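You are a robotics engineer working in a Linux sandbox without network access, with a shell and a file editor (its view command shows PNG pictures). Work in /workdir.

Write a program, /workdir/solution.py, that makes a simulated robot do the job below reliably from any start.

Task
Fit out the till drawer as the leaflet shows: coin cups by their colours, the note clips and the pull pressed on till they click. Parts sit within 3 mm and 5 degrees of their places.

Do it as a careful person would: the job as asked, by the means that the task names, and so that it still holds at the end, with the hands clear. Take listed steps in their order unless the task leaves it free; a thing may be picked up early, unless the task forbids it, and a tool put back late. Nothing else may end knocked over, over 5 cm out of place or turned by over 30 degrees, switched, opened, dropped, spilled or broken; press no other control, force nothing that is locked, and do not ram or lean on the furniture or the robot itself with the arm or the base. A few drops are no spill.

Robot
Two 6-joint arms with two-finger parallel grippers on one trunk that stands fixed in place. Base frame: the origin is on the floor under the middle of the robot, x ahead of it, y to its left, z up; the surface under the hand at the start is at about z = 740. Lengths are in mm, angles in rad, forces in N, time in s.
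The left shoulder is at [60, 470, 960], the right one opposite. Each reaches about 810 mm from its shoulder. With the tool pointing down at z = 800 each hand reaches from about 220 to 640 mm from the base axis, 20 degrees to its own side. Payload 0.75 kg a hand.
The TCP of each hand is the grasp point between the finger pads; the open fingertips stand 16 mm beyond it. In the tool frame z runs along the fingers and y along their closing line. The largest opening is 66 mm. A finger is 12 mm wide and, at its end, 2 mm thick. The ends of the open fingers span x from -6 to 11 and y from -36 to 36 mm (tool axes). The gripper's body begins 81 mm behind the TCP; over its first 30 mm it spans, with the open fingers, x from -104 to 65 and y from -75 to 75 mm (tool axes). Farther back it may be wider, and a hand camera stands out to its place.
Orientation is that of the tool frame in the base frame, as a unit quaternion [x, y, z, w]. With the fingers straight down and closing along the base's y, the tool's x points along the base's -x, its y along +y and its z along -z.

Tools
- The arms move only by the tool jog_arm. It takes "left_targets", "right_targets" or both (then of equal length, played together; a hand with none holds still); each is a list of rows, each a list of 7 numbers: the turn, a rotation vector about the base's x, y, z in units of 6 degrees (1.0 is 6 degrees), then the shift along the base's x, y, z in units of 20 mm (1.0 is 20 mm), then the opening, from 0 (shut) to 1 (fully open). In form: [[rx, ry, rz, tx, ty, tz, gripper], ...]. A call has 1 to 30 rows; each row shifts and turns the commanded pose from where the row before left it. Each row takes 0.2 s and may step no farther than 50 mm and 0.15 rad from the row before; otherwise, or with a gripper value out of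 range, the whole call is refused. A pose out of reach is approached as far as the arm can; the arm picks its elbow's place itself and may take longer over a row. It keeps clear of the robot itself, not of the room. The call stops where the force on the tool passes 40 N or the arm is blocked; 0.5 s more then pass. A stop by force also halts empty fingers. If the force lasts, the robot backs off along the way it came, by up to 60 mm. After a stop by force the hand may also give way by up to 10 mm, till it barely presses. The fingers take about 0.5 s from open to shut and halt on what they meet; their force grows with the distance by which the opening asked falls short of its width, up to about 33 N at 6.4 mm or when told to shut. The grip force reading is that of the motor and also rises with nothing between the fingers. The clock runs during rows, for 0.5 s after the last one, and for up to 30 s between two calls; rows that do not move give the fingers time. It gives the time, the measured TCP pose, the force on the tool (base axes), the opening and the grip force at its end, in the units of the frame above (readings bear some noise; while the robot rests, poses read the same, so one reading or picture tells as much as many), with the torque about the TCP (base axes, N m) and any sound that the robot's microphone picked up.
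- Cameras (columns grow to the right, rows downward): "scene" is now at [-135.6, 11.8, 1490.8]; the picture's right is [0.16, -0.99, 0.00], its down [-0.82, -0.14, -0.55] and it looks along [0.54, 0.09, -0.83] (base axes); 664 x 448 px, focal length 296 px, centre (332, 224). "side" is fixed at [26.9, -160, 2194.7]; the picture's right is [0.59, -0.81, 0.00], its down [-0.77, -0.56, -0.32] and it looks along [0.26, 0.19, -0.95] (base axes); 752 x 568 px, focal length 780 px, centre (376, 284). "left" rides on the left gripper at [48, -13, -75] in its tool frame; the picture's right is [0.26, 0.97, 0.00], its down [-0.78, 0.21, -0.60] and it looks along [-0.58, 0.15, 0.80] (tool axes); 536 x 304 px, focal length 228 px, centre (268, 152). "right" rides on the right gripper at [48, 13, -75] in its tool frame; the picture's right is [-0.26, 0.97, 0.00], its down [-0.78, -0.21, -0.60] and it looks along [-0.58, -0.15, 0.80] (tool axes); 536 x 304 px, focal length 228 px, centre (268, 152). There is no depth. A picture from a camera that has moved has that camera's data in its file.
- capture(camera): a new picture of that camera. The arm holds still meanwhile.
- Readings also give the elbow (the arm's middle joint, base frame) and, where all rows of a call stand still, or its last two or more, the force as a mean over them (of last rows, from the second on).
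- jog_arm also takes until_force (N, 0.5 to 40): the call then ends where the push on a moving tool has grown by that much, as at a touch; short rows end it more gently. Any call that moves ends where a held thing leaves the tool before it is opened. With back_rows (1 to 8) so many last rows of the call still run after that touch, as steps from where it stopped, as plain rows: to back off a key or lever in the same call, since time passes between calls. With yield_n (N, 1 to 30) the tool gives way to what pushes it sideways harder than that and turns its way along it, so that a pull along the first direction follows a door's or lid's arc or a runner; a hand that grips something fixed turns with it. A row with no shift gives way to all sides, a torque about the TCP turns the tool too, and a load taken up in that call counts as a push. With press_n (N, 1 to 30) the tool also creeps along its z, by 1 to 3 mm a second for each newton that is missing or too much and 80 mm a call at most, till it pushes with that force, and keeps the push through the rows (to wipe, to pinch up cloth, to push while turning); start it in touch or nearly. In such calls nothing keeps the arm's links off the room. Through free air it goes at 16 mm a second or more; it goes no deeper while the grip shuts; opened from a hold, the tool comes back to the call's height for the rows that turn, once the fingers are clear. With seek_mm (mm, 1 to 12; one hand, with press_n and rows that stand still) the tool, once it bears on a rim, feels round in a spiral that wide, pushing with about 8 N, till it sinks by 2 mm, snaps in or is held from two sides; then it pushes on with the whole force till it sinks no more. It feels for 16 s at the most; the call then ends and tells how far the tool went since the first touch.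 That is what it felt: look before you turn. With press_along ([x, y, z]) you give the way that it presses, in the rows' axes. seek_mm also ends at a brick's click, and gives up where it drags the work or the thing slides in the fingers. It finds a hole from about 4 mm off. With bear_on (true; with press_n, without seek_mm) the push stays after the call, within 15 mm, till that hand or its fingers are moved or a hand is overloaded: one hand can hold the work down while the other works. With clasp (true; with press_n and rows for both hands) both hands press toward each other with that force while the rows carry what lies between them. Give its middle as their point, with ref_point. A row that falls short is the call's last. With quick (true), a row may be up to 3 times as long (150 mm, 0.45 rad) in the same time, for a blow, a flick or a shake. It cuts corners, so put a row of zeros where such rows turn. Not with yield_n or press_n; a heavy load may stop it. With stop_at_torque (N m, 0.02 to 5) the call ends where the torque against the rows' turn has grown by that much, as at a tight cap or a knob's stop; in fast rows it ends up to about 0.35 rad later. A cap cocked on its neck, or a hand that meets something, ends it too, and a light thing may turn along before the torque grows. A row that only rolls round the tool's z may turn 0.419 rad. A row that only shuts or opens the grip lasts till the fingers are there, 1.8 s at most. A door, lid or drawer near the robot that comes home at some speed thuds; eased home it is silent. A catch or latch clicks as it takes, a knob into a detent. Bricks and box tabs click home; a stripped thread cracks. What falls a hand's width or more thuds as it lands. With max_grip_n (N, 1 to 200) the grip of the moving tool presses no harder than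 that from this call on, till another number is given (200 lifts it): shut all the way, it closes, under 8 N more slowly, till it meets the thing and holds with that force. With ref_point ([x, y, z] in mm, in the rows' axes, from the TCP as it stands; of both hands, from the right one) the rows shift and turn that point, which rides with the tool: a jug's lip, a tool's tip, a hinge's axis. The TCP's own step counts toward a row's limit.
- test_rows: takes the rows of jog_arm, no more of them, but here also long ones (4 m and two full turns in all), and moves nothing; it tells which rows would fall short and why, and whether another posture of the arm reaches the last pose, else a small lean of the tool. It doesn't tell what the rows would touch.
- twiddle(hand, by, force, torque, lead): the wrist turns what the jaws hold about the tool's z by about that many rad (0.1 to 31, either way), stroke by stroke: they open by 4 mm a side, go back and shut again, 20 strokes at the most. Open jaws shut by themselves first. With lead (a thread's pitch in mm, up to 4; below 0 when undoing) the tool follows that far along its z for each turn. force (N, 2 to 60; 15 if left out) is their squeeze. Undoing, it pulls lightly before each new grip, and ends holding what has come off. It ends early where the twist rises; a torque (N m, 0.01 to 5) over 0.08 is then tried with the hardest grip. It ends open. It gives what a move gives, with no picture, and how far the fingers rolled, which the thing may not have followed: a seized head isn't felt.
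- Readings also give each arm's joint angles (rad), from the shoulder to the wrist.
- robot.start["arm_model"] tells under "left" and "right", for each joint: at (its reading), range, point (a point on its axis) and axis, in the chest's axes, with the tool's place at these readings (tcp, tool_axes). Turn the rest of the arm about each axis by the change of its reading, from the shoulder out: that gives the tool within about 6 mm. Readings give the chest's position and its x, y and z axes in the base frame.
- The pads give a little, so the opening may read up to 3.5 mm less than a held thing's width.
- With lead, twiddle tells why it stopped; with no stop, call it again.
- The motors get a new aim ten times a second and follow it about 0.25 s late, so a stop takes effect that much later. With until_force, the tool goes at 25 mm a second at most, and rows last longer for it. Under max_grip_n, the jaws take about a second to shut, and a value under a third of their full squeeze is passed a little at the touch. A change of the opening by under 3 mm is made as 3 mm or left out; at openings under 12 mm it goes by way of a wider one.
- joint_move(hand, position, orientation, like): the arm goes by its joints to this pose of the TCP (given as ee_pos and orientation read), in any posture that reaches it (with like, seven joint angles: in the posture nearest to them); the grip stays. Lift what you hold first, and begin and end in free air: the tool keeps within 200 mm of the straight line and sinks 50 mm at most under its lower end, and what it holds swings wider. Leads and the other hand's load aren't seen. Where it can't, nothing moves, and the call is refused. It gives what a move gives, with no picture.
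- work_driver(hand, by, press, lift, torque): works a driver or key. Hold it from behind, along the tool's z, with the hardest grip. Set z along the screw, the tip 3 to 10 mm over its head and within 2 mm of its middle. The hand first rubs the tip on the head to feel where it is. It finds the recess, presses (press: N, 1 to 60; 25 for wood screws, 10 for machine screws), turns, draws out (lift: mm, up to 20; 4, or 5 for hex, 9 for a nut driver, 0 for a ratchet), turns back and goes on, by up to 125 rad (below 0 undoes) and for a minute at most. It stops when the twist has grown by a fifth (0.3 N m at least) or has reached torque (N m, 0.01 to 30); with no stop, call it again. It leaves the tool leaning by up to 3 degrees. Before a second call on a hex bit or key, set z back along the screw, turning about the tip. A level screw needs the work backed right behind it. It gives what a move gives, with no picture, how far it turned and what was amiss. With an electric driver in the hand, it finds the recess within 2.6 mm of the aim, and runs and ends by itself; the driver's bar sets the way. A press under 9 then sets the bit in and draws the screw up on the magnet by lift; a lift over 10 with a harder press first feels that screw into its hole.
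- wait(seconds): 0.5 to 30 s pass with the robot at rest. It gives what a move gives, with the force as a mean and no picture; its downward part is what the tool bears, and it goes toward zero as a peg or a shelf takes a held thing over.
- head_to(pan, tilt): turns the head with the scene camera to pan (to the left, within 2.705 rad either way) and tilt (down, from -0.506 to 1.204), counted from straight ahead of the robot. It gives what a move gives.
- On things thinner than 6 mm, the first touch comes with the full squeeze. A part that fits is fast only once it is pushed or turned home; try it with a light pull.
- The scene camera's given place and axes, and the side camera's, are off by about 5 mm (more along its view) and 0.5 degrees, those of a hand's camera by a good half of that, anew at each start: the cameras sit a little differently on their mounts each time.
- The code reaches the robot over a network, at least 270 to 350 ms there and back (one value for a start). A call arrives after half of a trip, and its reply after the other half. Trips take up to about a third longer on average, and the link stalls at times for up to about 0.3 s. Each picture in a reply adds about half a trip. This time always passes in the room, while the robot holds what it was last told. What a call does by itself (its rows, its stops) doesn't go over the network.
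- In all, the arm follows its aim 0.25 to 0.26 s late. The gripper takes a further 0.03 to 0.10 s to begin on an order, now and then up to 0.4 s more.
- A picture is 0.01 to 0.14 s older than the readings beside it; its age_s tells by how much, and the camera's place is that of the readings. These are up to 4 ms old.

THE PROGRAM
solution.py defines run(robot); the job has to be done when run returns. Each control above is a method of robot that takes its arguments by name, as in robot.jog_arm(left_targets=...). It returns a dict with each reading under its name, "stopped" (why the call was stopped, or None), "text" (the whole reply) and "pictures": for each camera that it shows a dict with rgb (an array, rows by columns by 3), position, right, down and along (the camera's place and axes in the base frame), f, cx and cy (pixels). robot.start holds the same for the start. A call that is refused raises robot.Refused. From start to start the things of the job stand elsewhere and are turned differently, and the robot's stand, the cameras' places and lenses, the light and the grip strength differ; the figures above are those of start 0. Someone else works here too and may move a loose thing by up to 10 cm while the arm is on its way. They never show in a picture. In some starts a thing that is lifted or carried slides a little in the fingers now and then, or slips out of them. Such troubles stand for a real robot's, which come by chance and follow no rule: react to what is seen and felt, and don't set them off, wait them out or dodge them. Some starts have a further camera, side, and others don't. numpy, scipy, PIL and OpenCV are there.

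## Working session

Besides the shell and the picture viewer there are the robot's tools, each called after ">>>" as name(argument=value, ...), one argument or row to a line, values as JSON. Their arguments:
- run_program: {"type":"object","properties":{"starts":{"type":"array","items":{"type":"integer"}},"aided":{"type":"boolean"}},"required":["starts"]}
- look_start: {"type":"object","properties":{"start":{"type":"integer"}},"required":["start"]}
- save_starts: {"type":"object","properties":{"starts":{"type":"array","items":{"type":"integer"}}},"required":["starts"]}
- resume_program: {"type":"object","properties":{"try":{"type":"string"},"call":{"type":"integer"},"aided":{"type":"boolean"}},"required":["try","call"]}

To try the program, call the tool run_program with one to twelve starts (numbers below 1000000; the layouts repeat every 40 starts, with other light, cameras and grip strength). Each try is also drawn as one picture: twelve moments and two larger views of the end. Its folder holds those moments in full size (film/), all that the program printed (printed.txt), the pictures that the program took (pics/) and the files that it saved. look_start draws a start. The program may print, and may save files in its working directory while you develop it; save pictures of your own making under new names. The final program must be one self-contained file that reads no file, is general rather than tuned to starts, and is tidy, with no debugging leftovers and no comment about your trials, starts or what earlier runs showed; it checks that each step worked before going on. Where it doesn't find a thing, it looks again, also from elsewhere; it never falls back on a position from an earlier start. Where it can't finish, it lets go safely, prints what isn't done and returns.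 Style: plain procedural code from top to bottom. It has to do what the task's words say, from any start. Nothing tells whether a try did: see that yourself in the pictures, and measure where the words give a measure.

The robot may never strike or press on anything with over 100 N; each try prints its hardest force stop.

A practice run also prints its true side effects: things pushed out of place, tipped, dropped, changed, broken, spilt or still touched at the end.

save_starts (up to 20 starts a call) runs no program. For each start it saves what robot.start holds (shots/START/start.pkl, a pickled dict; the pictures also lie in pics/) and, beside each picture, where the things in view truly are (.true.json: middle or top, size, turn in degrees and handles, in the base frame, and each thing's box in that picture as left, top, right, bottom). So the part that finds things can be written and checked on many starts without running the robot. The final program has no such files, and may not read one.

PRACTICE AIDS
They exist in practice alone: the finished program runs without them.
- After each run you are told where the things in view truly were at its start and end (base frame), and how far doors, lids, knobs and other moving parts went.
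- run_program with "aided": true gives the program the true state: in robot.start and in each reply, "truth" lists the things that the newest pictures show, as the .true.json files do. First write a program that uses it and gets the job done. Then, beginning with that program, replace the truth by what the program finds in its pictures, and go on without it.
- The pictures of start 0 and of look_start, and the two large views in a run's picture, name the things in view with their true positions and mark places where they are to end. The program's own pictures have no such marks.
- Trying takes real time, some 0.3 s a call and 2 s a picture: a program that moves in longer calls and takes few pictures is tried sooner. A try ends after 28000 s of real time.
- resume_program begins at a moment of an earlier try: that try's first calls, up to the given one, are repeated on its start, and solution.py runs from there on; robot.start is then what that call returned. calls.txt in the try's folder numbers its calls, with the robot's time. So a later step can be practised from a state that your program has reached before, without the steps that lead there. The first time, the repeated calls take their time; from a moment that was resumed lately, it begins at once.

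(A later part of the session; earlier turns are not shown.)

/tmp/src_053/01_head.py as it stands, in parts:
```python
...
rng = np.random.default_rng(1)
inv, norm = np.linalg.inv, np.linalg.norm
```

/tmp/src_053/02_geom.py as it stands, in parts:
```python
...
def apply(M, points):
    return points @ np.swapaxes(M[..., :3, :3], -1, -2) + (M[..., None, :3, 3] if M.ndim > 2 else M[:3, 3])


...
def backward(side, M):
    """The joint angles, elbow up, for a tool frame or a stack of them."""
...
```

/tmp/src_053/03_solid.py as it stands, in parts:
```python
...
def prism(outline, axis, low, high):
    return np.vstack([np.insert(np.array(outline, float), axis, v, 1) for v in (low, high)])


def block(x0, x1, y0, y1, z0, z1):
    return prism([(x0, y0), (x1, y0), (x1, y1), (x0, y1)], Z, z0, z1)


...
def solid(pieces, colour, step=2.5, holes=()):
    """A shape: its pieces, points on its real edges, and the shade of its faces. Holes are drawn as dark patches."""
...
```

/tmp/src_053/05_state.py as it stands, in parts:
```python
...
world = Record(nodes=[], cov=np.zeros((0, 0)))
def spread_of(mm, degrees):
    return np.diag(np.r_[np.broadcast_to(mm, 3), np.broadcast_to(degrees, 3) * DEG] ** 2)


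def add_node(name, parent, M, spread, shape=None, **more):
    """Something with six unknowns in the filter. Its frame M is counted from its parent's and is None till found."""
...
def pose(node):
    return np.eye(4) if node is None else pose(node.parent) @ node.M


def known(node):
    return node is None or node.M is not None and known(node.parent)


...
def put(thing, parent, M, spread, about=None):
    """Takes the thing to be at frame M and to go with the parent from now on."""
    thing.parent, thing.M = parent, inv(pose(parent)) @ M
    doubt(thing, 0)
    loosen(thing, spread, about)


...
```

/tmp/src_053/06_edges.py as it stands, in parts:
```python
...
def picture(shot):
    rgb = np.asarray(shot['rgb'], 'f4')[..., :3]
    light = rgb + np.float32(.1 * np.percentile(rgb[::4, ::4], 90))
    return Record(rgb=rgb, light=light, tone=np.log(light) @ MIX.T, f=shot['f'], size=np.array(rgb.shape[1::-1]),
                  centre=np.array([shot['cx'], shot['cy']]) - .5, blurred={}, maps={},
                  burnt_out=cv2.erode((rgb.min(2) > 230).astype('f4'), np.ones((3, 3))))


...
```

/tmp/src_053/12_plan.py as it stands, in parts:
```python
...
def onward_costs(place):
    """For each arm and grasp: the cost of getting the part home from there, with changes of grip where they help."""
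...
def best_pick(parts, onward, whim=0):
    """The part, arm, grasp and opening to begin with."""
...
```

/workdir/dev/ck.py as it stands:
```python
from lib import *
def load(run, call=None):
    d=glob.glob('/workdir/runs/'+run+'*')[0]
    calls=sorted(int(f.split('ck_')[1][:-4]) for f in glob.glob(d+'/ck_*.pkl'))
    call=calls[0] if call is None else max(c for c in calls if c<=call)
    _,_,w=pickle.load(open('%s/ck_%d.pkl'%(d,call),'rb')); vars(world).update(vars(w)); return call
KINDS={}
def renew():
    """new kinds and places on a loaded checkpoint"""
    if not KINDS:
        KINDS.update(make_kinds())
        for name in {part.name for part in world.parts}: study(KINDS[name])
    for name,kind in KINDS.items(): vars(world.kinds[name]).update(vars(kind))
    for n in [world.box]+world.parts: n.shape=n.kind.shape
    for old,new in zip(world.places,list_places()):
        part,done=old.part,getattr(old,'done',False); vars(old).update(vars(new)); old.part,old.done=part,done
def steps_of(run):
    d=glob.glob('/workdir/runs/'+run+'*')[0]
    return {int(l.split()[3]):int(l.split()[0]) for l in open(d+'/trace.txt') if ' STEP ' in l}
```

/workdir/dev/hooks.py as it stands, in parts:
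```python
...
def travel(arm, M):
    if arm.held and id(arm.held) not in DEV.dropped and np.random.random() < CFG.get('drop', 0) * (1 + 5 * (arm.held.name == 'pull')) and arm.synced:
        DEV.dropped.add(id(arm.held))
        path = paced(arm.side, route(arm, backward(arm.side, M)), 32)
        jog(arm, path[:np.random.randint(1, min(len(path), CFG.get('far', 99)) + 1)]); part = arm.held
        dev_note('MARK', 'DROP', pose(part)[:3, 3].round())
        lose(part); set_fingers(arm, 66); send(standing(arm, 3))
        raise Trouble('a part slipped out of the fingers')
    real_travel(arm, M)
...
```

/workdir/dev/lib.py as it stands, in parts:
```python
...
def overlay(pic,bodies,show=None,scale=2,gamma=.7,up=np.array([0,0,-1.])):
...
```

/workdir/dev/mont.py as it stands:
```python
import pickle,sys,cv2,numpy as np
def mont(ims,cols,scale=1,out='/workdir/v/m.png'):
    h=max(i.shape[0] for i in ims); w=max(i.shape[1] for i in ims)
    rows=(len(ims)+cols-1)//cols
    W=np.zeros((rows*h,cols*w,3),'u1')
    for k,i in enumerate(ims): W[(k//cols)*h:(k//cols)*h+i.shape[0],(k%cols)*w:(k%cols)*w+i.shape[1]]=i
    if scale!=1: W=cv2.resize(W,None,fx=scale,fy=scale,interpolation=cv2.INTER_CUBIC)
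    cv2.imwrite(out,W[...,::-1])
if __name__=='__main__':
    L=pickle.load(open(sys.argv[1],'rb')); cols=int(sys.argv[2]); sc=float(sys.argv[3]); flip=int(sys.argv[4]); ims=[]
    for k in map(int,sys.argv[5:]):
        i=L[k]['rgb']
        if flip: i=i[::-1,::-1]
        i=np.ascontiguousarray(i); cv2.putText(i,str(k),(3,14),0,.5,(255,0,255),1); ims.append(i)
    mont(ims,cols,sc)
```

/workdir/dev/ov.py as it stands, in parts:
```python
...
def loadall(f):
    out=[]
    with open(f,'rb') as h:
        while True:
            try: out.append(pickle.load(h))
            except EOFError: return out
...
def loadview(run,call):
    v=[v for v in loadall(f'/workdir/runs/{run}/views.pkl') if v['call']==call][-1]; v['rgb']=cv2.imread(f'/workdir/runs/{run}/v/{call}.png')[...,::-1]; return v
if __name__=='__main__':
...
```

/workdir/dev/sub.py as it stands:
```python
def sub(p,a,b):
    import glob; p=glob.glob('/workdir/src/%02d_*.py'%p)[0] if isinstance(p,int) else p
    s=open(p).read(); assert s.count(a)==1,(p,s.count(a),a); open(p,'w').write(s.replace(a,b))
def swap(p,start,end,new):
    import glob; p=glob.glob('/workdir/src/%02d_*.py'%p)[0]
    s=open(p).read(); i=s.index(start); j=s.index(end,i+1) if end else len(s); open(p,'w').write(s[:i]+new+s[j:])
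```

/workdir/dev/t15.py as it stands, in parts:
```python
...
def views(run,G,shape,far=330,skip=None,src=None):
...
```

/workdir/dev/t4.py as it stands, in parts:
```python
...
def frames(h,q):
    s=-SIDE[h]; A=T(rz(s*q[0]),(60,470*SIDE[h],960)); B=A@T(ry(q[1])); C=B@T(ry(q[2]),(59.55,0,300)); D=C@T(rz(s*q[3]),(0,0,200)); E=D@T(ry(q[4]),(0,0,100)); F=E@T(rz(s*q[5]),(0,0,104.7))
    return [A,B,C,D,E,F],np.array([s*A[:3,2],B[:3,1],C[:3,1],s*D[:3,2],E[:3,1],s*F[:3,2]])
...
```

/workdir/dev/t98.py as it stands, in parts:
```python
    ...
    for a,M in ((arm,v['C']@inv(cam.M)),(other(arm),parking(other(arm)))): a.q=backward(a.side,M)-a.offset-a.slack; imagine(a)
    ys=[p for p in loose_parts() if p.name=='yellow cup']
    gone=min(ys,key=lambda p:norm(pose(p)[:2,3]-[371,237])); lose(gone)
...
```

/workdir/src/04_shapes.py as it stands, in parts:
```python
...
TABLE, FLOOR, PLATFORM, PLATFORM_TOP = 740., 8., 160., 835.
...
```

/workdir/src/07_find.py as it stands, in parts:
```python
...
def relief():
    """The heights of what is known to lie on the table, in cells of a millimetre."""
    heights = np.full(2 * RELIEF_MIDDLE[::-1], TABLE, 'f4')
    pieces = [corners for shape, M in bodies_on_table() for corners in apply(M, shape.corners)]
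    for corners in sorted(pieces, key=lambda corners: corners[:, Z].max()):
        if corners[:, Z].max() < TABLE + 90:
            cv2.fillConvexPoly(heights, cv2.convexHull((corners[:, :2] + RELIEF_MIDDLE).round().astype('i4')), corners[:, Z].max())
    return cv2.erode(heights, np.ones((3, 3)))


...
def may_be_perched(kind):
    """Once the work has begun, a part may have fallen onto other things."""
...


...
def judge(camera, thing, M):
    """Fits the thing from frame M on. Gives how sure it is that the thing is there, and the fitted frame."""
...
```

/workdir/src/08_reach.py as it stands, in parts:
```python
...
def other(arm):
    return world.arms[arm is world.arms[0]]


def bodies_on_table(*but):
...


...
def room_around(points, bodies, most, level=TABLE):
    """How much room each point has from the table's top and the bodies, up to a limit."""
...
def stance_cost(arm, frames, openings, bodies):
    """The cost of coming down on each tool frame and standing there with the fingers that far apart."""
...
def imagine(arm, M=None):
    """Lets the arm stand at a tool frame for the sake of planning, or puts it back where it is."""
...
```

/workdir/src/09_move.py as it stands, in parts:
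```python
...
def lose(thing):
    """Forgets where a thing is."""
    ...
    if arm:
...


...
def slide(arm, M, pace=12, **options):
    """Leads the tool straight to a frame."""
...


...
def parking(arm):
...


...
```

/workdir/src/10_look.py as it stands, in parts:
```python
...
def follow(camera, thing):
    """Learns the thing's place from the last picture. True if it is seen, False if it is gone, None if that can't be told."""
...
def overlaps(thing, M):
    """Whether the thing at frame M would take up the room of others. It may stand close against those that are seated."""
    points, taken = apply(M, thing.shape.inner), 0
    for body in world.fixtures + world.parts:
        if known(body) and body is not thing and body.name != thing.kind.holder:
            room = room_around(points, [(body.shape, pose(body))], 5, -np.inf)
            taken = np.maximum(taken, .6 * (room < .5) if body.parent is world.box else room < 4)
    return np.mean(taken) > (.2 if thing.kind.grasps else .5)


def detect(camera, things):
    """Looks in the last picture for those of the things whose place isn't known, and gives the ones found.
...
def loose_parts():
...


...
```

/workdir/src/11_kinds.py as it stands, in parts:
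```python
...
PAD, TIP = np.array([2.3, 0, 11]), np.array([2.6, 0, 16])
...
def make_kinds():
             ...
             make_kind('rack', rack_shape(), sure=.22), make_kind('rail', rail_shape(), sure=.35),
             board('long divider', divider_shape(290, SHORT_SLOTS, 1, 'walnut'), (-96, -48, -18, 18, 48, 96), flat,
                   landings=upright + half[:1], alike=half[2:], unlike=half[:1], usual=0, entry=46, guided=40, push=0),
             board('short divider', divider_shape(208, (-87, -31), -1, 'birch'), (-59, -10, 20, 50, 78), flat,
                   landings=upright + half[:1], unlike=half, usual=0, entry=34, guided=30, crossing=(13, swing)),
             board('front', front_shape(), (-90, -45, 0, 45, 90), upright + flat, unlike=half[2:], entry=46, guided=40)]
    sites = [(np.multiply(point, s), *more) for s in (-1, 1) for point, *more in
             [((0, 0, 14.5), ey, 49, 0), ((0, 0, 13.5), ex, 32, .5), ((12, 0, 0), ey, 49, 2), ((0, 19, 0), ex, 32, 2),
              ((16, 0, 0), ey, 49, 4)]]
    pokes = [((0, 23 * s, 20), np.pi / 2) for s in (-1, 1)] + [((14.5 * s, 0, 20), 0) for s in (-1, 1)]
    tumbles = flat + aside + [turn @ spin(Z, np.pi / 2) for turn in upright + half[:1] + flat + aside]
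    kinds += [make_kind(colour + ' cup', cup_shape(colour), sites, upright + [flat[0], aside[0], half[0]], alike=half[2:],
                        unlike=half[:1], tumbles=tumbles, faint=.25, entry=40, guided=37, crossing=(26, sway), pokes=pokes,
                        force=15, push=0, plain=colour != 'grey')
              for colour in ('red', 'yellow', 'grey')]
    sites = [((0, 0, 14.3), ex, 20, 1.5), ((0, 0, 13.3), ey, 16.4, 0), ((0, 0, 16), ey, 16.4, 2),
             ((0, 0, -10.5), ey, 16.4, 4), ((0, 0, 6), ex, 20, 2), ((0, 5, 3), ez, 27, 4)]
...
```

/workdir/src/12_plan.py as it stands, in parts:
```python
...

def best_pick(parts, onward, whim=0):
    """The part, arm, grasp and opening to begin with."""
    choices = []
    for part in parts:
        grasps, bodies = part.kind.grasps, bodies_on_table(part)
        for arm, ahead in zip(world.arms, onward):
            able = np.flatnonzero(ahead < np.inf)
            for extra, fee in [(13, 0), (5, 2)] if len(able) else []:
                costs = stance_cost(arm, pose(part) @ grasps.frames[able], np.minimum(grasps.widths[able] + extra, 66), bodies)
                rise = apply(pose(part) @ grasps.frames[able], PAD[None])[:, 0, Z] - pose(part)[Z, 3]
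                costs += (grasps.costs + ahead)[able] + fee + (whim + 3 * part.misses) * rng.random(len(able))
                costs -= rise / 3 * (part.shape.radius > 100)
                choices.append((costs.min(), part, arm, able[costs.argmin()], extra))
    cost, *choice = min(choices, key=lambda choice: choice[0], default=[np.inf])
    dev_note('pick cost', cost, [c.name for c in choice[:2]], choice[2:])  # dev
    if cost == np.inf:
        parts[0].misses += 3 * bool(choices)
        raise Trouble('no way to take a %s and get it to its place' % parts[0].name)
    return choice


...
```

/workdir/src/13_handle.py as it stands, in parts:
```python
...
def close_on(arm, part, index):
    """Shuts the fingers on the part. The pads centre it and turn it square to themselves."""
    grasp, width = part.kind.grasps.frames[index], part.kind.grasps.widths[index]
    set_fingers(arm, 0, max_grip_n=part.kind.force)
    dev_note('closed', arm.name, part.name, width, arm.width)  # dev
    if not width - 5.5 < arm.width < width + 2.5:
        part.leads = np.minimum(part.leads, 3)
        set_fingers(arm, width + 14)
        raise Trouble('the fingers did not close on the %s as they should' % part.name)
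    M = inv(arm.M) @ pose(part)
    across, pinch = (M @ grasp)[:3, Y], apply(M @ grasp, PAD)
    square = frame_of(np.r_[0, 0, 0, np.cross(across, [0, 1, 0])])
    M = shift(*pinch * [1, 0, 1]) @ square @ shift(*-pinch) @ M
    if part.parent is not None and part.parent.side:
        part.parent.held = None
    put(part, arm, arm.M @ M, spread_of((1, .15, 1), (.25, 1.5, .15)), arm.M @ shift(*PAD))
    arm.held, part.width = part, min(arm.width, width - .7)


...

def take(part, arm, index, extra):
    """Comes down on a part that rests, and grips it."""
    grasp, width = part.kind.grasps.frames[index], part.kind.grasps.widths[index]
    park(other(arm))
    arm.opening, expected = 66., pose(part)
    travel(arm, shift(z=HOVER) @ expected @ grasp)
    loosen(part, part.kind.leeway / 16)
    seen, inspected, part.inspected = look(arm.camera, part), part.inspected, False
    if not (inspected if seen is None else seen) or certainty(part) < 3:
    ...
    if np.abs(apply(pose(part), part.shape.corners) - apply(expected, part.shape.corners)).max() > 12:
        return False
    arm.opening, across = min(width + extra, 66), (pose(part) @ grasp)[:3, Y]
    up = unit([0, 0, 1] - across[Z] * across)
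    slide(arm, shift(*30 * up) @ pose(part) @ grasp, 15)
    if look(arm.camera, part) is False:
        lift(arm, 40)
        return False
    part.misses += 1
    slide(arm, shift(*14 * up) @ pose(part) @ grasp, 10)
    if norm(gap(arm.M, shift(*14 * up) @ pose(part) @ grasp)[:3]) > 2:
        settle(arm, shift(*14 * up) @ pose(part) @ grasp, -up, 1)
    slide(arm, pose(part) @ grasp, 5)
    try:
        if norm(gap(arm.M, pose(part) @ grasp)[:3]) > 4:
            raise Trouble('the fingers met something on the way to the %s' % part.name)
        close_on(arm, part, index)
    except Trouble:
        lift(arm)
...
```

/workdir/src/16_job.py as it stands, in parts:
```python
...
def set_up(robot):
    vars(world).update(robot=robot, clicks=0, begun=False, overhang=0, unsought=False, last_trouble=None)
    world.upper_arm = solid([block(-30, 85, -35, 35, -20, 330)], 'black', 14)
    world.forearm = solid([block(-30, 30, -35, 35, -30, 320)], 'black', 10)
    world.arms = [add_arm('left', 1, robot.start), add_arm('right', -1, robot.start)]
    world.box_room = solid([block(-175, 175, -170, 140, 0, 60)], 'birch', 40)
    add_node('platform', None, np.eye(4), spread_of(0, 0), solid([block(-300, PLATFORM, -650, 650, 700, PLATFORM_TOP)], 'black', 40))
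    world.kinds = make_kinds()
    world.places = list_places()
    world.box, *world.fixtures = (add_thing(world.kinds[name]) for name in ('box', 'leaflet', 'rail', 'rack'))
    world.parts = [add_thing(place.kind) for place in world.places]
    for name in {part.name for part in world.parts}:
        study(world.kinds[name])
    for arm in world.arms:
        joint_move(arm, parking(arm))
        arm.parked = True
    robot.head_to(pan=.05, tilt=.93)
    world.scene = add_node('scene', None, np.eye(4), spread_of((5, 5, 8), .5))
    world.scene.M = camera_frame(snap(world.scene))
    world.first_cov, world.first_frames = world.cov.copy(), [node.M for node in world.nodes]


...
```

View /workdir/v/m.png

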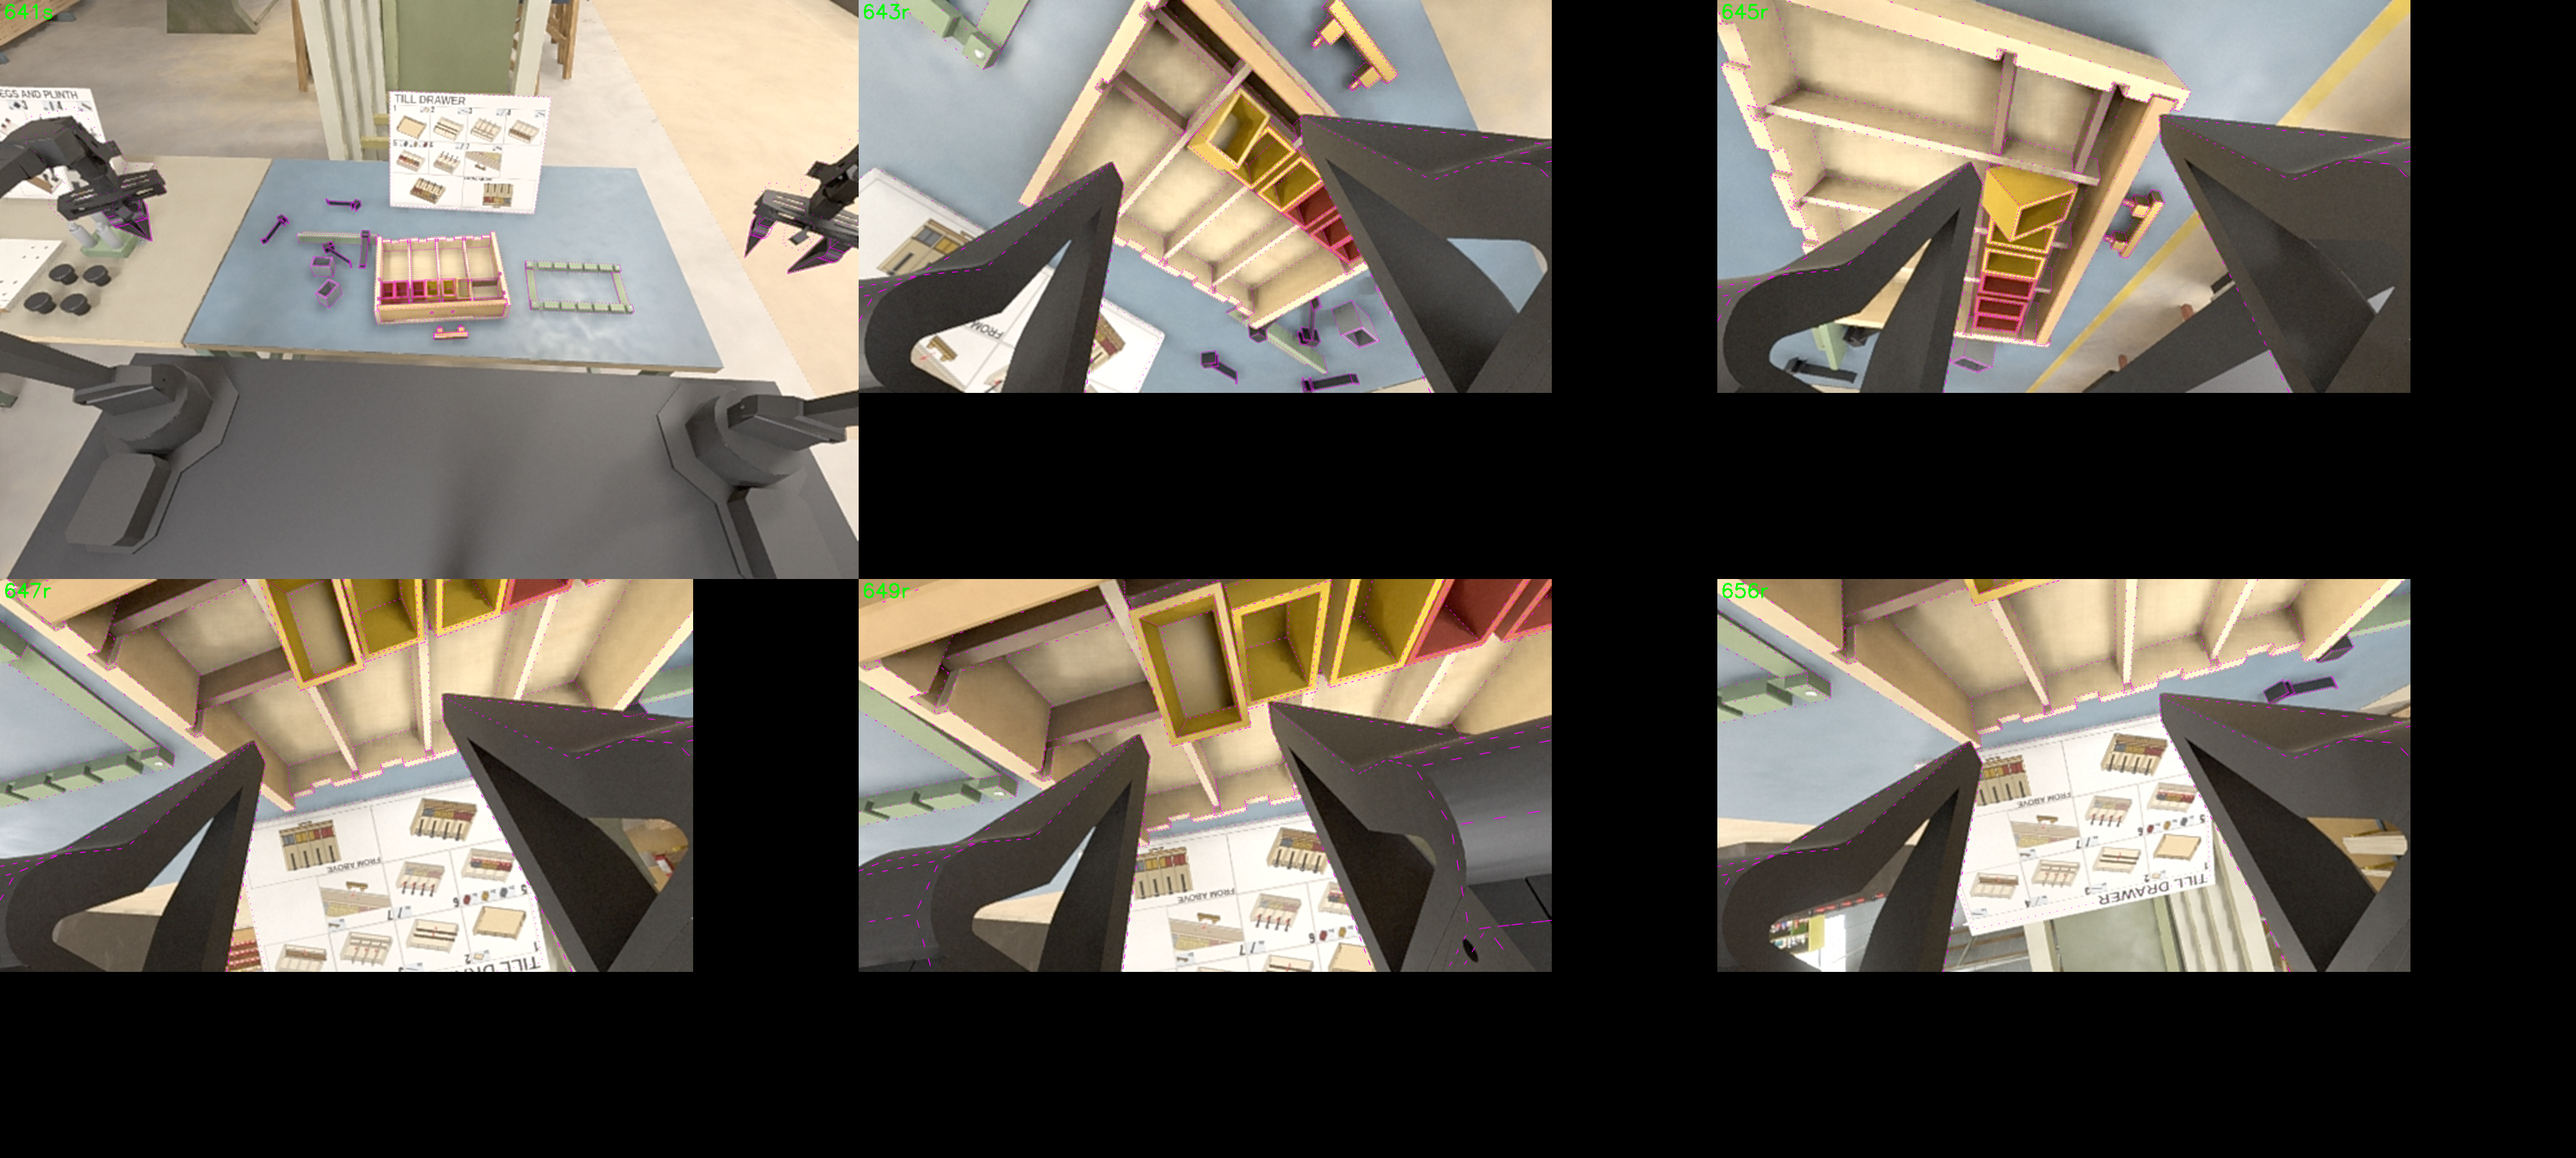

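```bash
cd /workdir/dev; cat > e1.py <<'EOF'
from sub import *
sub(11, """              ((16, 0, 0), ey, 49, 4)]]""", """              ((16, 0, 0), ey, 49, 4), ((14.5, 0, 15), ex, 3, 14), ((0, 23, 15), ey, 3, 14)]]""")
sub(12, """            able = np.flatnonzero(ahead < np.inf)
""", """            able = np.flatnonzero(ahead < np.inf)
            able = able[stance_cost(arm, pose(part) @ grasps.frames[able], grasps.widths[able] + 1, bodies) < np.inf]
""")
sub(13, "arm.width < width + 2.5:", "arm.width < width + 1.5:")
sub(13, """def take(part, arm, index, extra):""", '''def distrust_cups_near(part):
    """Seated cups may be upset or come along when a part beside them is moved, and so have to be checked anew."""
    for place in world.places:
        if place.done and place.wall.any() and room_around(apply(pose(part), part.shape.skin), [(place.kind.shape, pose(place.part))], 8, 0).min() < 7:
            place.done, place.part.seen = False, None


def take(part, arm, index, extra):''')
sub(13, """    part.misses += 1
""", """    part.misses += 1
    distrust_cups_near(part)
""")
sub(13, """    lose(part)
    slide(arm, start, 5, learning=0)""", """    distrust_cups_near(part)
    lose(part)
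    slide(arm, start, 5, learning=0)""")
EOF
python3 e1.py; cat lib.py; cat > t99.py <<'EOF'
from ck import *
from ov import loadall
import lib, time
lib.dev_fit=lib.dev_done=lambda *a: None
lib.dev_note=print
run='056_start203'; d='/workdir/runs/'+run
V={v['call']:v for v in loadall(d+'/views.pkl')}
load(run,612); renew()
for call in (645,699,766):
    call=max(c for c in V if c<=call)
    v=V[call]
    world.box.M=dict(v['bodies'])['box']
    part=[p for p in loose_parts() if p.name=='yellow cup'][0]
    M=min([M for n,M in v['bodies'] if n=='yellow cup'],key=lambda M:M[2,2])
    put(part,None,M,spread_of(1,1)); print(call,(inv(world.box.M)@M).round(2))
    pl=world.places[11]; t=time.time()
    for whim in (0,3,3):
        p,arm,i,extra=best_pick([part],onward_costs(pl),whim); g=part.kind.grasps
        print(arm.name,g.widths[i],g.costs[i],apply(g.frames[i],PAD).round(1),(M@g.frames[i])[:3,2].round(2),extra,time.time()-t)
    distrust_cups_near(part); print([p.number for p in world.places if not p.done]); world.places[10].done=True
EOF
python3 t99.py
```

```text
"""loads src/*.py into this namespace, plus drawing helpers"""
import os; os.environ['OMP_NUM_THREADS']=os.environ['OPENBLAS_NUM_THREADS']='1'
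import glob,pickle,time,sys
for _f in sorted(glob.glob('/workdir/src/[0-9]*.py')): exec(compile(open(_f).read(),_f,'exec'))
np.set_printoptions(precision=2,suppress=True,linewidth=170)
from mont import mont
def overlay(pic,bodies,show=None,scale=2,gamma=.7,up=np.array([0,0,-1.])):
    im=cv2.resize((np.clip(pic.rgb/np.percentile(pic.rgb,98),0,1)**gamma*255).astype('u1'),None,fx=scale,fy=scale,interpolation=cv2.INTER_CUBIC)
    sc=stage(pic,bodies,up)
    for k,(s,M) in enumerate(bodies):
        if show is not None and k not in show: continue
        P=apply(M,s.points); ok=P[:,2]>15; uv=project(pic,P); ok&=(uv>0).all(1)&(uv<pic.size).all(1)
        if not ok.any(): continue
        P=P[ok]; tn=s.tangents[ok]@M[:3,:3].T; v=trace(pic,sc,uv[ok])[0]>P[:,2]-.3
        for a,b in zip(project(pic,(P-.45*tn)[v]),project(pic,(P+.45*tn)[v])):
            cv2.line(im,tuple((((a+.5)*scale-.5)*16).astype(int).tolist()),tuple((((b+.5)*scale-.5)*16).astype(int).tolist()),(255,0,255),1,cv2.LINE_AA,4)
    return im
def campose(p):
    M=shift(*p['position']); M[:3,:3]=Rotation.from_matrix(np.array([p['right'],p['down'],p['along']]).T).as_matrix(); return M
def mount0(s):
    r=np.array([.256*s,.9667,0]); a=np.array([-.577,.1528*s,.8022]); M=shift(48,-13.3*s,-74.2); M[:3,:3]=Rotation.from_matrix(np.array([r,np.cross(a,r),a]).T).as_matrix(); return M
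def shapefit(build,b,free,colour,groups,iters=5,step=2.5,wide=2.,lim=2.):
    """groups: list of dict(views=[dict(pic,M (camera<-group frame),arg,others)], G (group frame->shape, refined), S prior cov)"""
    b=dict(b)
    for it in range(iters):
        cache={}; H=np.eye(len(free))*.02; g=np.zeros(len(free)); sc=[]; keep=[]
        for gr in groups:
            gr.setdefault('t',np.zeros(6)); A=inv(gr['S']); ga=-A@gr['t']; B=np.zeros((6,len(free)))
            for v in gr['views']:
                arg=v.get('arg')
                if arg not in cache:
                    mk=lambda b:build(b) if arg is None else build(b,arg)
                    P0=mk(b); S=solid(P0,colour,step); rows=edge_samples(P0,step)
                    pts=lambda P:np.array([P[k][i]+(P[k][j]-P[k][i])*t for k,i,j,t in rows])
                    base=pts(P0); from scipy.spatial import cKDTree; ix=cKDTree(base).query(S.points)[1]
                    cache[arg]=S,np.stack([(pts(mk({**b,k:b[k]+.01}))-base)[ix]/.01 for k in free],2)
                S,dP=cache[arg]; M=v['M']@gr['G']@frame_of(gr['t']); v['body']=(S,M); up=v.get('up',np.array([0,0,-1.]))
                if 'own' in v:
                    f=fit_edges(v['pic'],S,M,v['own'],v.get('others',[]),up)
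                    if f is None: continue
                    M=M@frame_of(f.twist); v['body']=(S,M)
                e=visible_edges(v['pic'],S,M,v.get('others',[]),up)
                if len(e.index)<10: continue
                s=max(.8,wide*.6**it); off,st=edge_peaks(v['pic'],e,int(3*s+2))
                w=st*np.exp(-.5*(off/s)**2); W=w.sum(1); y=(w*off).sum(1)/(W+1e-12); W=W/(W+.15); sc.append(W.mean()); v['score']=W.mean(); W=W/(2+len(W)/60)
                Js=np.einsum('ni,nik->nk',e.slope[:,:3],dP[e.index]); J=e.slope; Wm=np.diag(W)
                if 'own' in v:
                    y=y+J@f.twist; Wm=Wm-Wm@J@inv(J.T@Wm@J+inv(v['own']))@J.T@Wm
                A=A+J.T@Wm@J; ga+=J.T@Wm@y; B+=J.T@Wm@Js; H+=Js.T@Wm@Js; g+=Js.T@Wm@y
            H-=B.T@inv(A)@B; g-=B.T@inv(A)@ga; keep.append((gr,A,ga,B))
        d=np.clip(np.linalg.solve(H,g),-lim,lim)
        for gr,A,ga,B in keep: gr['t']=gr['t']+np.linalg.solve(A,ga-B@d)
        for k,x in zip(free,d): b[k]=round(b[k]+float(x),2)
    print(np.percentile(sc,[10,50,90]),' '.join(f'{k}={b[k]}±{s:.1f}' for k,s in zip(free,np.sqrt(np.diag(inv(H))))))
    return b
def SD(*a): return np.diag(np.array(a,float)*[1,1,1,DEG,DEG,DEG])**2
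def setup0(start):
    world.nodes=[]; world.cov=np.zeros((0,0))
    world.upper_arm=solid([block(-30,85,-35,35,-20,330)],'black',12); world.forearm=solid([block(-30,30,-35,35,-30,320)],'black',12)
    world.arms=[add_arm('left',1,start),add_arm('right',-1,start)]
    return {a.name:a for a in world.arms}
def fake_start(L):
    st=dict(next(p for p in L if 'left_ee_pos' in p['state'])['state']); st['pictures']={}
    for h,s in(('left',1),('right',-1)):
        C=forward(s,read_joints(st,h,s))@mount0(s); st['pictures'][h]=dict(position=C[:3,3],right=C[:3,0],down=C[:3,1],along=C[:3,2])
    return st
def truthpose(t): return shift(*t['centre'])@spin(Z,t['yaw']*DEG)
645 [[  1.     0.07   0.01  48.25]
 [ -0.04   0.76  -0.65 -51.34]
 [ -0.05   0.65   0.76  36.91]
 [  0.     0.     0.     1.  ]]
pick cost 20.7908994200728 ['yellow cup', 'right'] [np.int64(484), 13]
right 3 14.0 [14.5  0.  15. ] [ 0.43  0.07 -0.9 ] 13 0.18019556999206543
pick cost 21.420320960246205 ['yellow cup', 'right'] [np.int64(484), 13]
right 3 14.0 [14.5  0.  15. ] [ 0.43  0.07 -0.9 ] 13 0.36391425132751465
pick cost 21.20042490329702 ['yellow cup', 'right'] [np.int64(482), 13]
right 3 14.0 [14.5  0.  15. ] [ 0.18  0.06 -0.98] 13 0.5473010540008545
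[10, 11, 12, 13, 14, 15, 16, 17, 18]
699 [[ -1.     0.    -0.01  52.98]
 [  0.01  -0.71  -0.7  -50.  ]
 [ -0.01  -0.7    0.71  41.13]
 [  0.     0.     0.     1.  ]]
pick cost 10.376246612551563 ['yellow cup', 'right'] [np.int64(317), 13]
right 32 0.5 [ 0.   0.  13.5] [ 0.26  0.01 -0.97] 13 0.13843035697937012
pick cost 10.780038462035545 ['yellow cup', 'right'] [np.int64(317), 13]
right 32 0.5 [ 0.   0.  13.5] [ 0.26  0.01 -0.97] 13 0.2764112949371338
pick cost 11.18640056239987 ['yellow cup', 'right'] [np.int64(317), 13]
right 32 0.5 [ 0.   0.  13.5] [ 0.26  0.01 -0.97] 13 0.4150729179382324
[10, 11, 12, 13, 14, 15, 16, 17, 18]
765 [[ -1.    -0.01  -0.02  53.12]
 [  0.03  -0.82  -0.57 -52.92]
 [ -0.01  -0.57   0.82  39.98]
 [  0.     0.     0.     1.  ]]
pick cost 9.848535970250214 ['yellow cup', 'right'] [np.int64(316), 13]
right 32 0.5 [ 0.   0.  13.5] [ 0.08 -0.01 -1.  ] 13 0.13705801963806152
pick cost 11.628693330739384 ['yellow cup', 'right'] [np.int64(315), 13]
right 32 0.5 [ 0.   0.  13.5] [ 0.34 -0.02 -0.94] 13 0.2702810764312744
pick cost 10.082465485156487 ['yellow cup', 'right'] [np.int64(315), 13]
right 32 0.5 [ 0.   0.  13.5] [ 0.34 -0.02 -0.94] 13 0.403886079788208
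[10, 11, 12, 13, 14, 15, 16, 17, 18]
```

```bash
cd /workdir/dev; cat > e2.py <<'EOF'
from sub import *
swap(12, "def best_pick(", "    cost, *choice = min(", '''def best_pick(parts, onward, whim=0):
    """The part, arm, grasp and opening to begin with. Nothing else may be between the fingers."""
    choices = []
    for part in parts:
        grasps, bodies = part.kind.grasps, bodies_on_table(part)
        for arm, ahead in zip(world.arms, onward):
            able = np.flatnonzero(ahead < np.inf)
            frames = pose(part) @ grasps.frames[able]
            rise = apply(frames, PAD[None])[:, 0, Z] - pose(part)[Z, 3]
            base = (grasps.costs + ahead)[able] - rise / 3 * (part.shape.radius > 100)
            for extra, fee in [(1, np.inf), (5, 2), (9, np.inf), (13, 0)] if len(able) else []:
                stance = stance_cost(arm, frames, np.minimum(grasps.widths[able] + extra, 66), bodies)
                base[stance == np.inf] = np.inf
                costs = base + stance + fee + (whim + 3 * part.misses) * rng.random(len(able))
                choices.append((costs.min(), part, arm, able[costs.argmin()], extra))
''')
sub(7, """    pieces = [corners for shape, M in bodies_on_table() for corners in apply(M, shape.corners)]
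""", """    pieces = [corners for shape, M in bodies_on_table() for corners in apply(M, shape.corners)]
    for leaflet in filter(known, world.fixtures[:1]):
        pieces += [apply(pose(leaflet), block(-213, 213, .65 * step, 65, 0, step)) for step in range(2, 88, 2)]
""")
EOF
python3 e2.py; python3 t99.py | grep -v '^ \|pick'; cat > t100.py <<'EOF'
from ck import *
from ov import loadall
import lib
lib.dev_note=lib.dev_fit=lib.dev_done=lambda *a: None
run='056_start209'; d='/workdir/runs/'+run
V={v['call']:v for v in loadall(d+'/views.pkl')}
ims=[]
for call in (970,976,1045,1070,1072,1074,1086,1090,1092):
    load(run,1041)
    v=V[call]; v['rgb']=cv2.imread(f'{d}/v/{call}.png')[...,::-1]
    if v['cam']=='scene': continue
    arm=[a for a in world.arms if a.name==v['cam']][0]; cam=arm.camera
    cam.pic=picture(v)
    for a,M in ((arm,v['C']@inv(cam.M)),(other(arm),parking(other(arm)))): a.q=backward(a.side,M)-a.offset-a.slack; imagine(a)
    gone=[p for p in loose_parts() if p.name=='note clip'][0]; lose(gone)
    world.box.M=dict(v['bodies'])['box']
    follow(cam,world.box)
    f=detect(cam,[gone])
    print(call,[ ((inv(pose(world.fixtures[0]))@pose(p))[:3].round(2).tolist(), round(judge(cam,p,pose(p))[0],2)) for p in f])
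    ims.append(overlay(cam.pic,[(p.shape,inv(pose(cam))@pose(p)) for p in f] or [(world.box.shape,inv(pose(cam))@pose(world.box))],scale=1))
mont(ims,3)
EOF
python3 t100.py; cat mont.py
```

```text
645 [[  1.     0.07   0.01  48.25]
right 3 14.0 [14.5  0.  15. ] [ 0.43  0.07 -0.9 ] 13 0.3844766616821289
right 3 14.0 [14.5  0.  15. ] [ 0.18  0.06 -0.98] 13 0.7593278884887695
right 3 14.0 [14.5  0.  15. ] [ 0.18  0.06 -0.98] 13 1.135474681854248
[10, 11, 12, 13, 14, 15, 16, 17, 18]
699 [[ -1.     0.    -0.01  52.98]
right 32 2.0 [  0. -19.   0.] [-0.   -0.01 -1.  ] 13 0.30623412132263184
right 32 2.0 [  0. -19.   0.] [-0.   -0.01 -1.  ] 13 0.6067132949829102
right 32 2.0 [  0. -19.   0.] [-0.   -0.01 -1.  ] 13 0.9071099758148193
[10, 11, 12, 13, 14, 15, 16, 17, 18]
765 [[ -1.    -0.01  -0.02  53.12]
970 []
976 []
1045 []
1070 [([[-0.95, -0.03, 0.33, -33.18], [-0.21, -0.71, -0.68, -10.07], [0.25, -0.71, 0.66, 31.78]], np.float64(0.58))]
1072 [([[1.0, 0.01, -0.04, -34.64], [0.01, -0.99, 0.11, -8.54], [-0.03, -0.11, -0.99, 31.43]], np.float64(0.52))]
1074 [([[0.98, -0.19, 0.1, -39.87], [-0.13, -0.19, 0.97, -12.18], [-0.16, -0.96, -0.21, -3.84]], np.float64(0.59))]
1086 [([[0.99, -0.04, 0.11, -36.6], [-0.09, -0.85, 0.51, -14.22], [0.07, -0.52, -0.85, 14.89]], np.float64(0.6))]
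1090 [([[-0.97, 0.02, -0.26, -32.85], [0.26, 0.02, -0.97, -11.17], [-0.02, -1.0, -0.02, 16.65]], np.float64(0.49))]
1092 [([[0.72, -0.49, -0.49, -39.04], [0.27, -0.45, 0.85, -15.32], [-0.63, -0.75, -0.19, 7.55]], np.float64(0.38))]
import pickle,sys,cv2,numpy as np
def mont(ims,cols,scale=1,out='/workdir/v/m.png'):
    h=max(i.shape[0] for i in ims); w=max(i.shape[1] for i in ims)
    rows=(len(ims)+cols-1)//cols
    W=np.zeros((rows*h,cols*w,3),'u1')
    for k,i in enumerate(ims): W[(k//cols)*h:(k//cols)*h+i.shape[0],(k%cols)*w:(k%cols)*w+i.shape[1]]=i
    if scale!=1: W=cv2.resize(W,None,fx=scale,fy=scale,interpolation=cv2.INTER_CUBIC)
    cv2.imwrite(out,W[...,::-1])
if __name__=='__main__':
    L=pickle.load(open(sys.argv[1],'rb')); cols=int(sys.argv[2]); sc=float(sys.argv[3]); flip=int(sys.argv[4]); ims=[]
    for k in map(int,sys.argv[5:]):
        i=L[k]['rgb']
        if flip: i=i[::-1,::-1]
        i=np.ascontiguousarray(i); cv2.putText(i,str(k),(3,14),0,.5,(255,0,255),1); ims.append(i)
    mont(ims,cols,sc)Traceback (most recent call last):
  File "/workdir/dev/t99.py", line 18, in <module>
    p,arm,i,extra=best_pick([part],onward_costs(pl),whim); g=part.kind.grasps
                  ~~~~~~~~~^^^^^^^^^^^^^^^^^^^^^^^^^^^^^^
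  File "/workdir/src/12_plan.py", line 86, in best_pick
    raise Trouble('no way to take a %s and get it to its place' % parts[0].name)
lib.Trouble: no way to take a yellow cup and get it to its place
```

View /workdir/v/m.png

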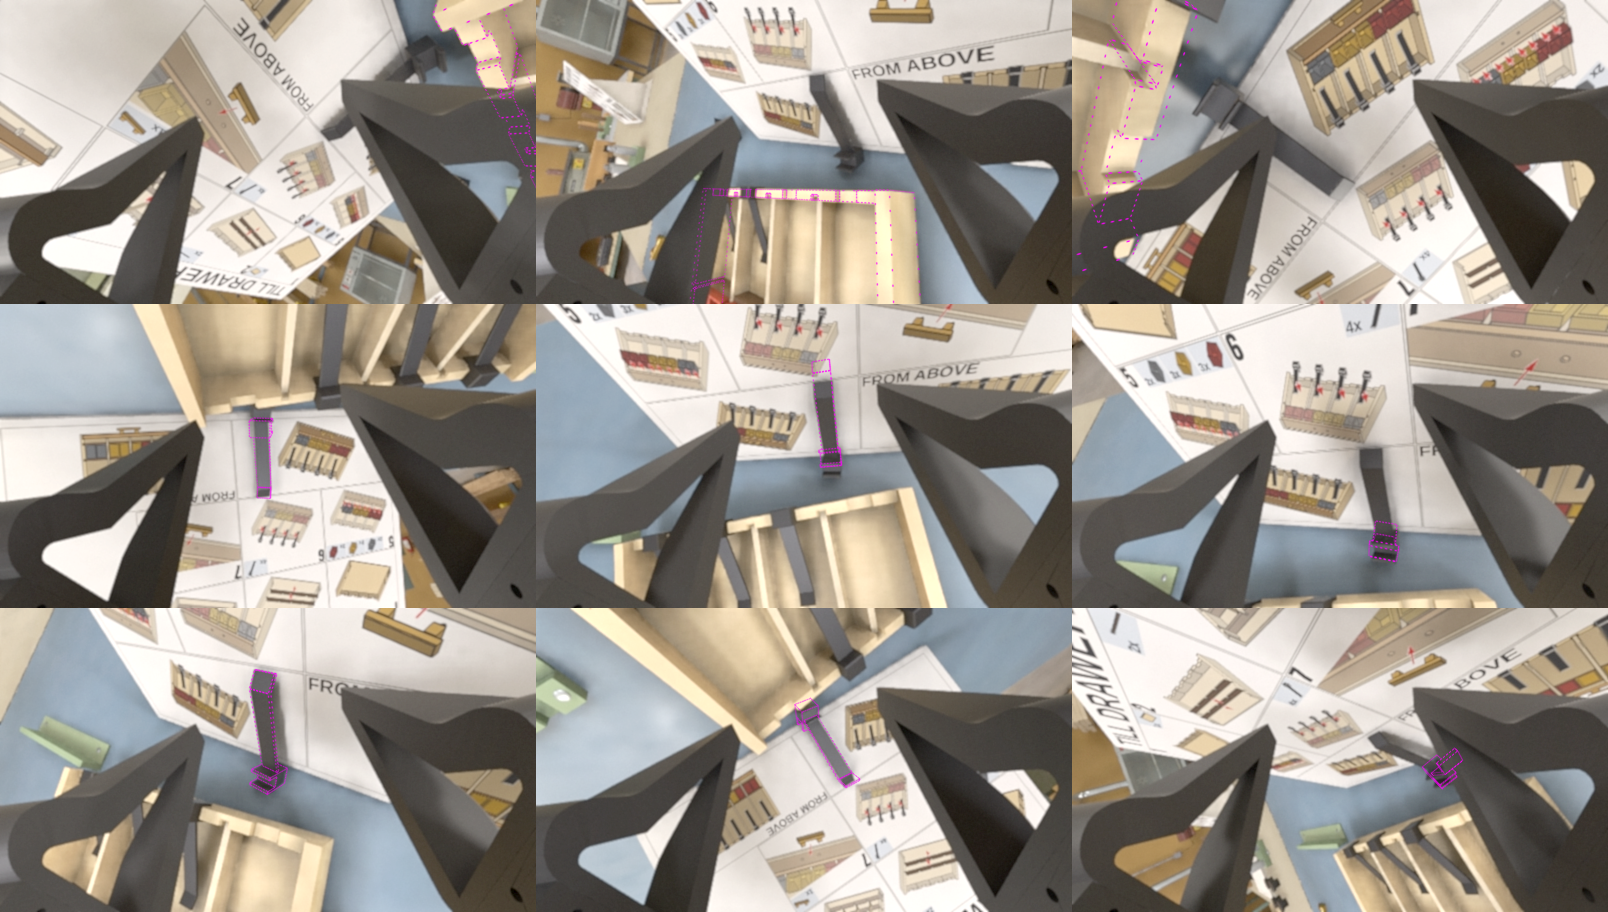

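```bash
cd /workdir/dev; cat > e3.py <<'EOF'
from sub import *
sub(11, """              ((16, 0, 0), ey, 49, 4), ((14.5, 0, 15), ex, 3, 14), ((0, 23, 15), ey, 3, 14)]]
""", """              ((16, 0, 0), ey, 49, 4)]]
    sites += [site for s in (-1, 1) for site in [((14.5 * s, 0, 15), ex, 3, 14), ((0, 23 * s, 15), ey, 3, 14)]]
""")
sub(10, """    points, taken = apply(M, thing.shape.inner), 0
""", """    points, taken, leaflet = apply(M, thing.shape.inner), 0, world.fixtures[0]
    if may_be_perched(thing.kind) and known(leaflet):
        taken = room_around(points, [(world.under_leaflet, pose(leaflet))], 0, TABLE - 10) < -3
""")
sub(16, """    add_node('platform'""", """    world.under_leaflet = solid([prism([(-20, -30), (165, -30), (165, 254)], X, -213, 213)], 'white', 40)
    add_node('platform'""")
EOF
python3 e3.py; sed -i 's/^    load(run,1041)/    load(run,1041); world.under_leaflet = solid([prism([(-20, -30), (165, -30), (165, 254)], X, -213, 213)], "white", 40)/' t100.py; python3 t99.py | grep -v '^ \|pick';  python3 t100.py
```

```text
645 [[  1.     0.07   0.01  48.25]
right 3 14.0 [14.5  0.  15. ] [ 0.43  0.07 -0.9 ] 13 0.41589879989624023
right 3 14.0 [14.5  0.  15. ] [ 0.43  0.07 -0.9 ] 13 0.8296859264373779
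right 3 14.0 [ 0. 23. 15.] [ 0.65  0.08 -0.76] 13 1.2537221908569336
[10, 11, 12, 13, 14, 15, 16, 17, 18]
699 [[ -1.     0.    -0.01  52.98]
right 32 2.0 [  0. -19.   0.] [-0.   -0.01 -1.  ] 13 0.3245232105255127
right 32 2.0 [  0. -19.   0.] [-0.   -0.01 -1.  ] 13 0.6323850154876709
right 32 2.0 [  0. -19.   0.] [-0.   -0.01 -1.  ] 13 0.9437882900238037
[10, 11, 12, 13, 14, 15, 16, 17, 18]
765 [[ -1.    -0.01  -0.02  53.12]
right 3 14.0 [-14.5   0.   15. ] [ 0.34 -0.02 -0.94] 13 0.28977012634277344
right 3 14.0 [-14.5   0.   15. ] [ 0.08 -0.01 -1.  ] 13 0.5947413444519043
right 3 14.0 [-14.5   0.   15. ] [ 0.34 -0.02 -0.94] 13 0.890106201171875
[10, 11, 12, 13, 14, 15, 16, 17, 18]
970 []
976 []
1045 []
1070 [([[0.97, -0.12, -0.19, -32.89], [0.19, -0.04, 0.98, -7.51], [-0.13, -0.99, -0.02, 22.97]], np.float64(0.41))]
1072 [([[1.0, -0.05, 0.04, -35.59], [-0.06, -0.83, 0.55, -14.37], [0.0, -0.55, -0.83, 13.75]], np.float64(0.67))]
1074 [([[1.0, -0.04, 0.04, -36.46], [-0.05, -0.84, 0.55, -15.55], [0.01, -0.55, -0.84, 12.58]], np.float64(0.69))]
1086 [([[0.99, -0.09, -0.13, -28.2], [0.02, -0.76, 0.65, -12.56], [-0.16, -0.65, -0.75, 30.78]], np.float64(0.44))]
1090 [([[-0.99, -0.04, 0.15, -33.45], [-0.11, -0.5, -0.86, -16.46], [0.11, -0.87, 0.49, 23.33]], np.float64(0.58))]
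1092 []
```

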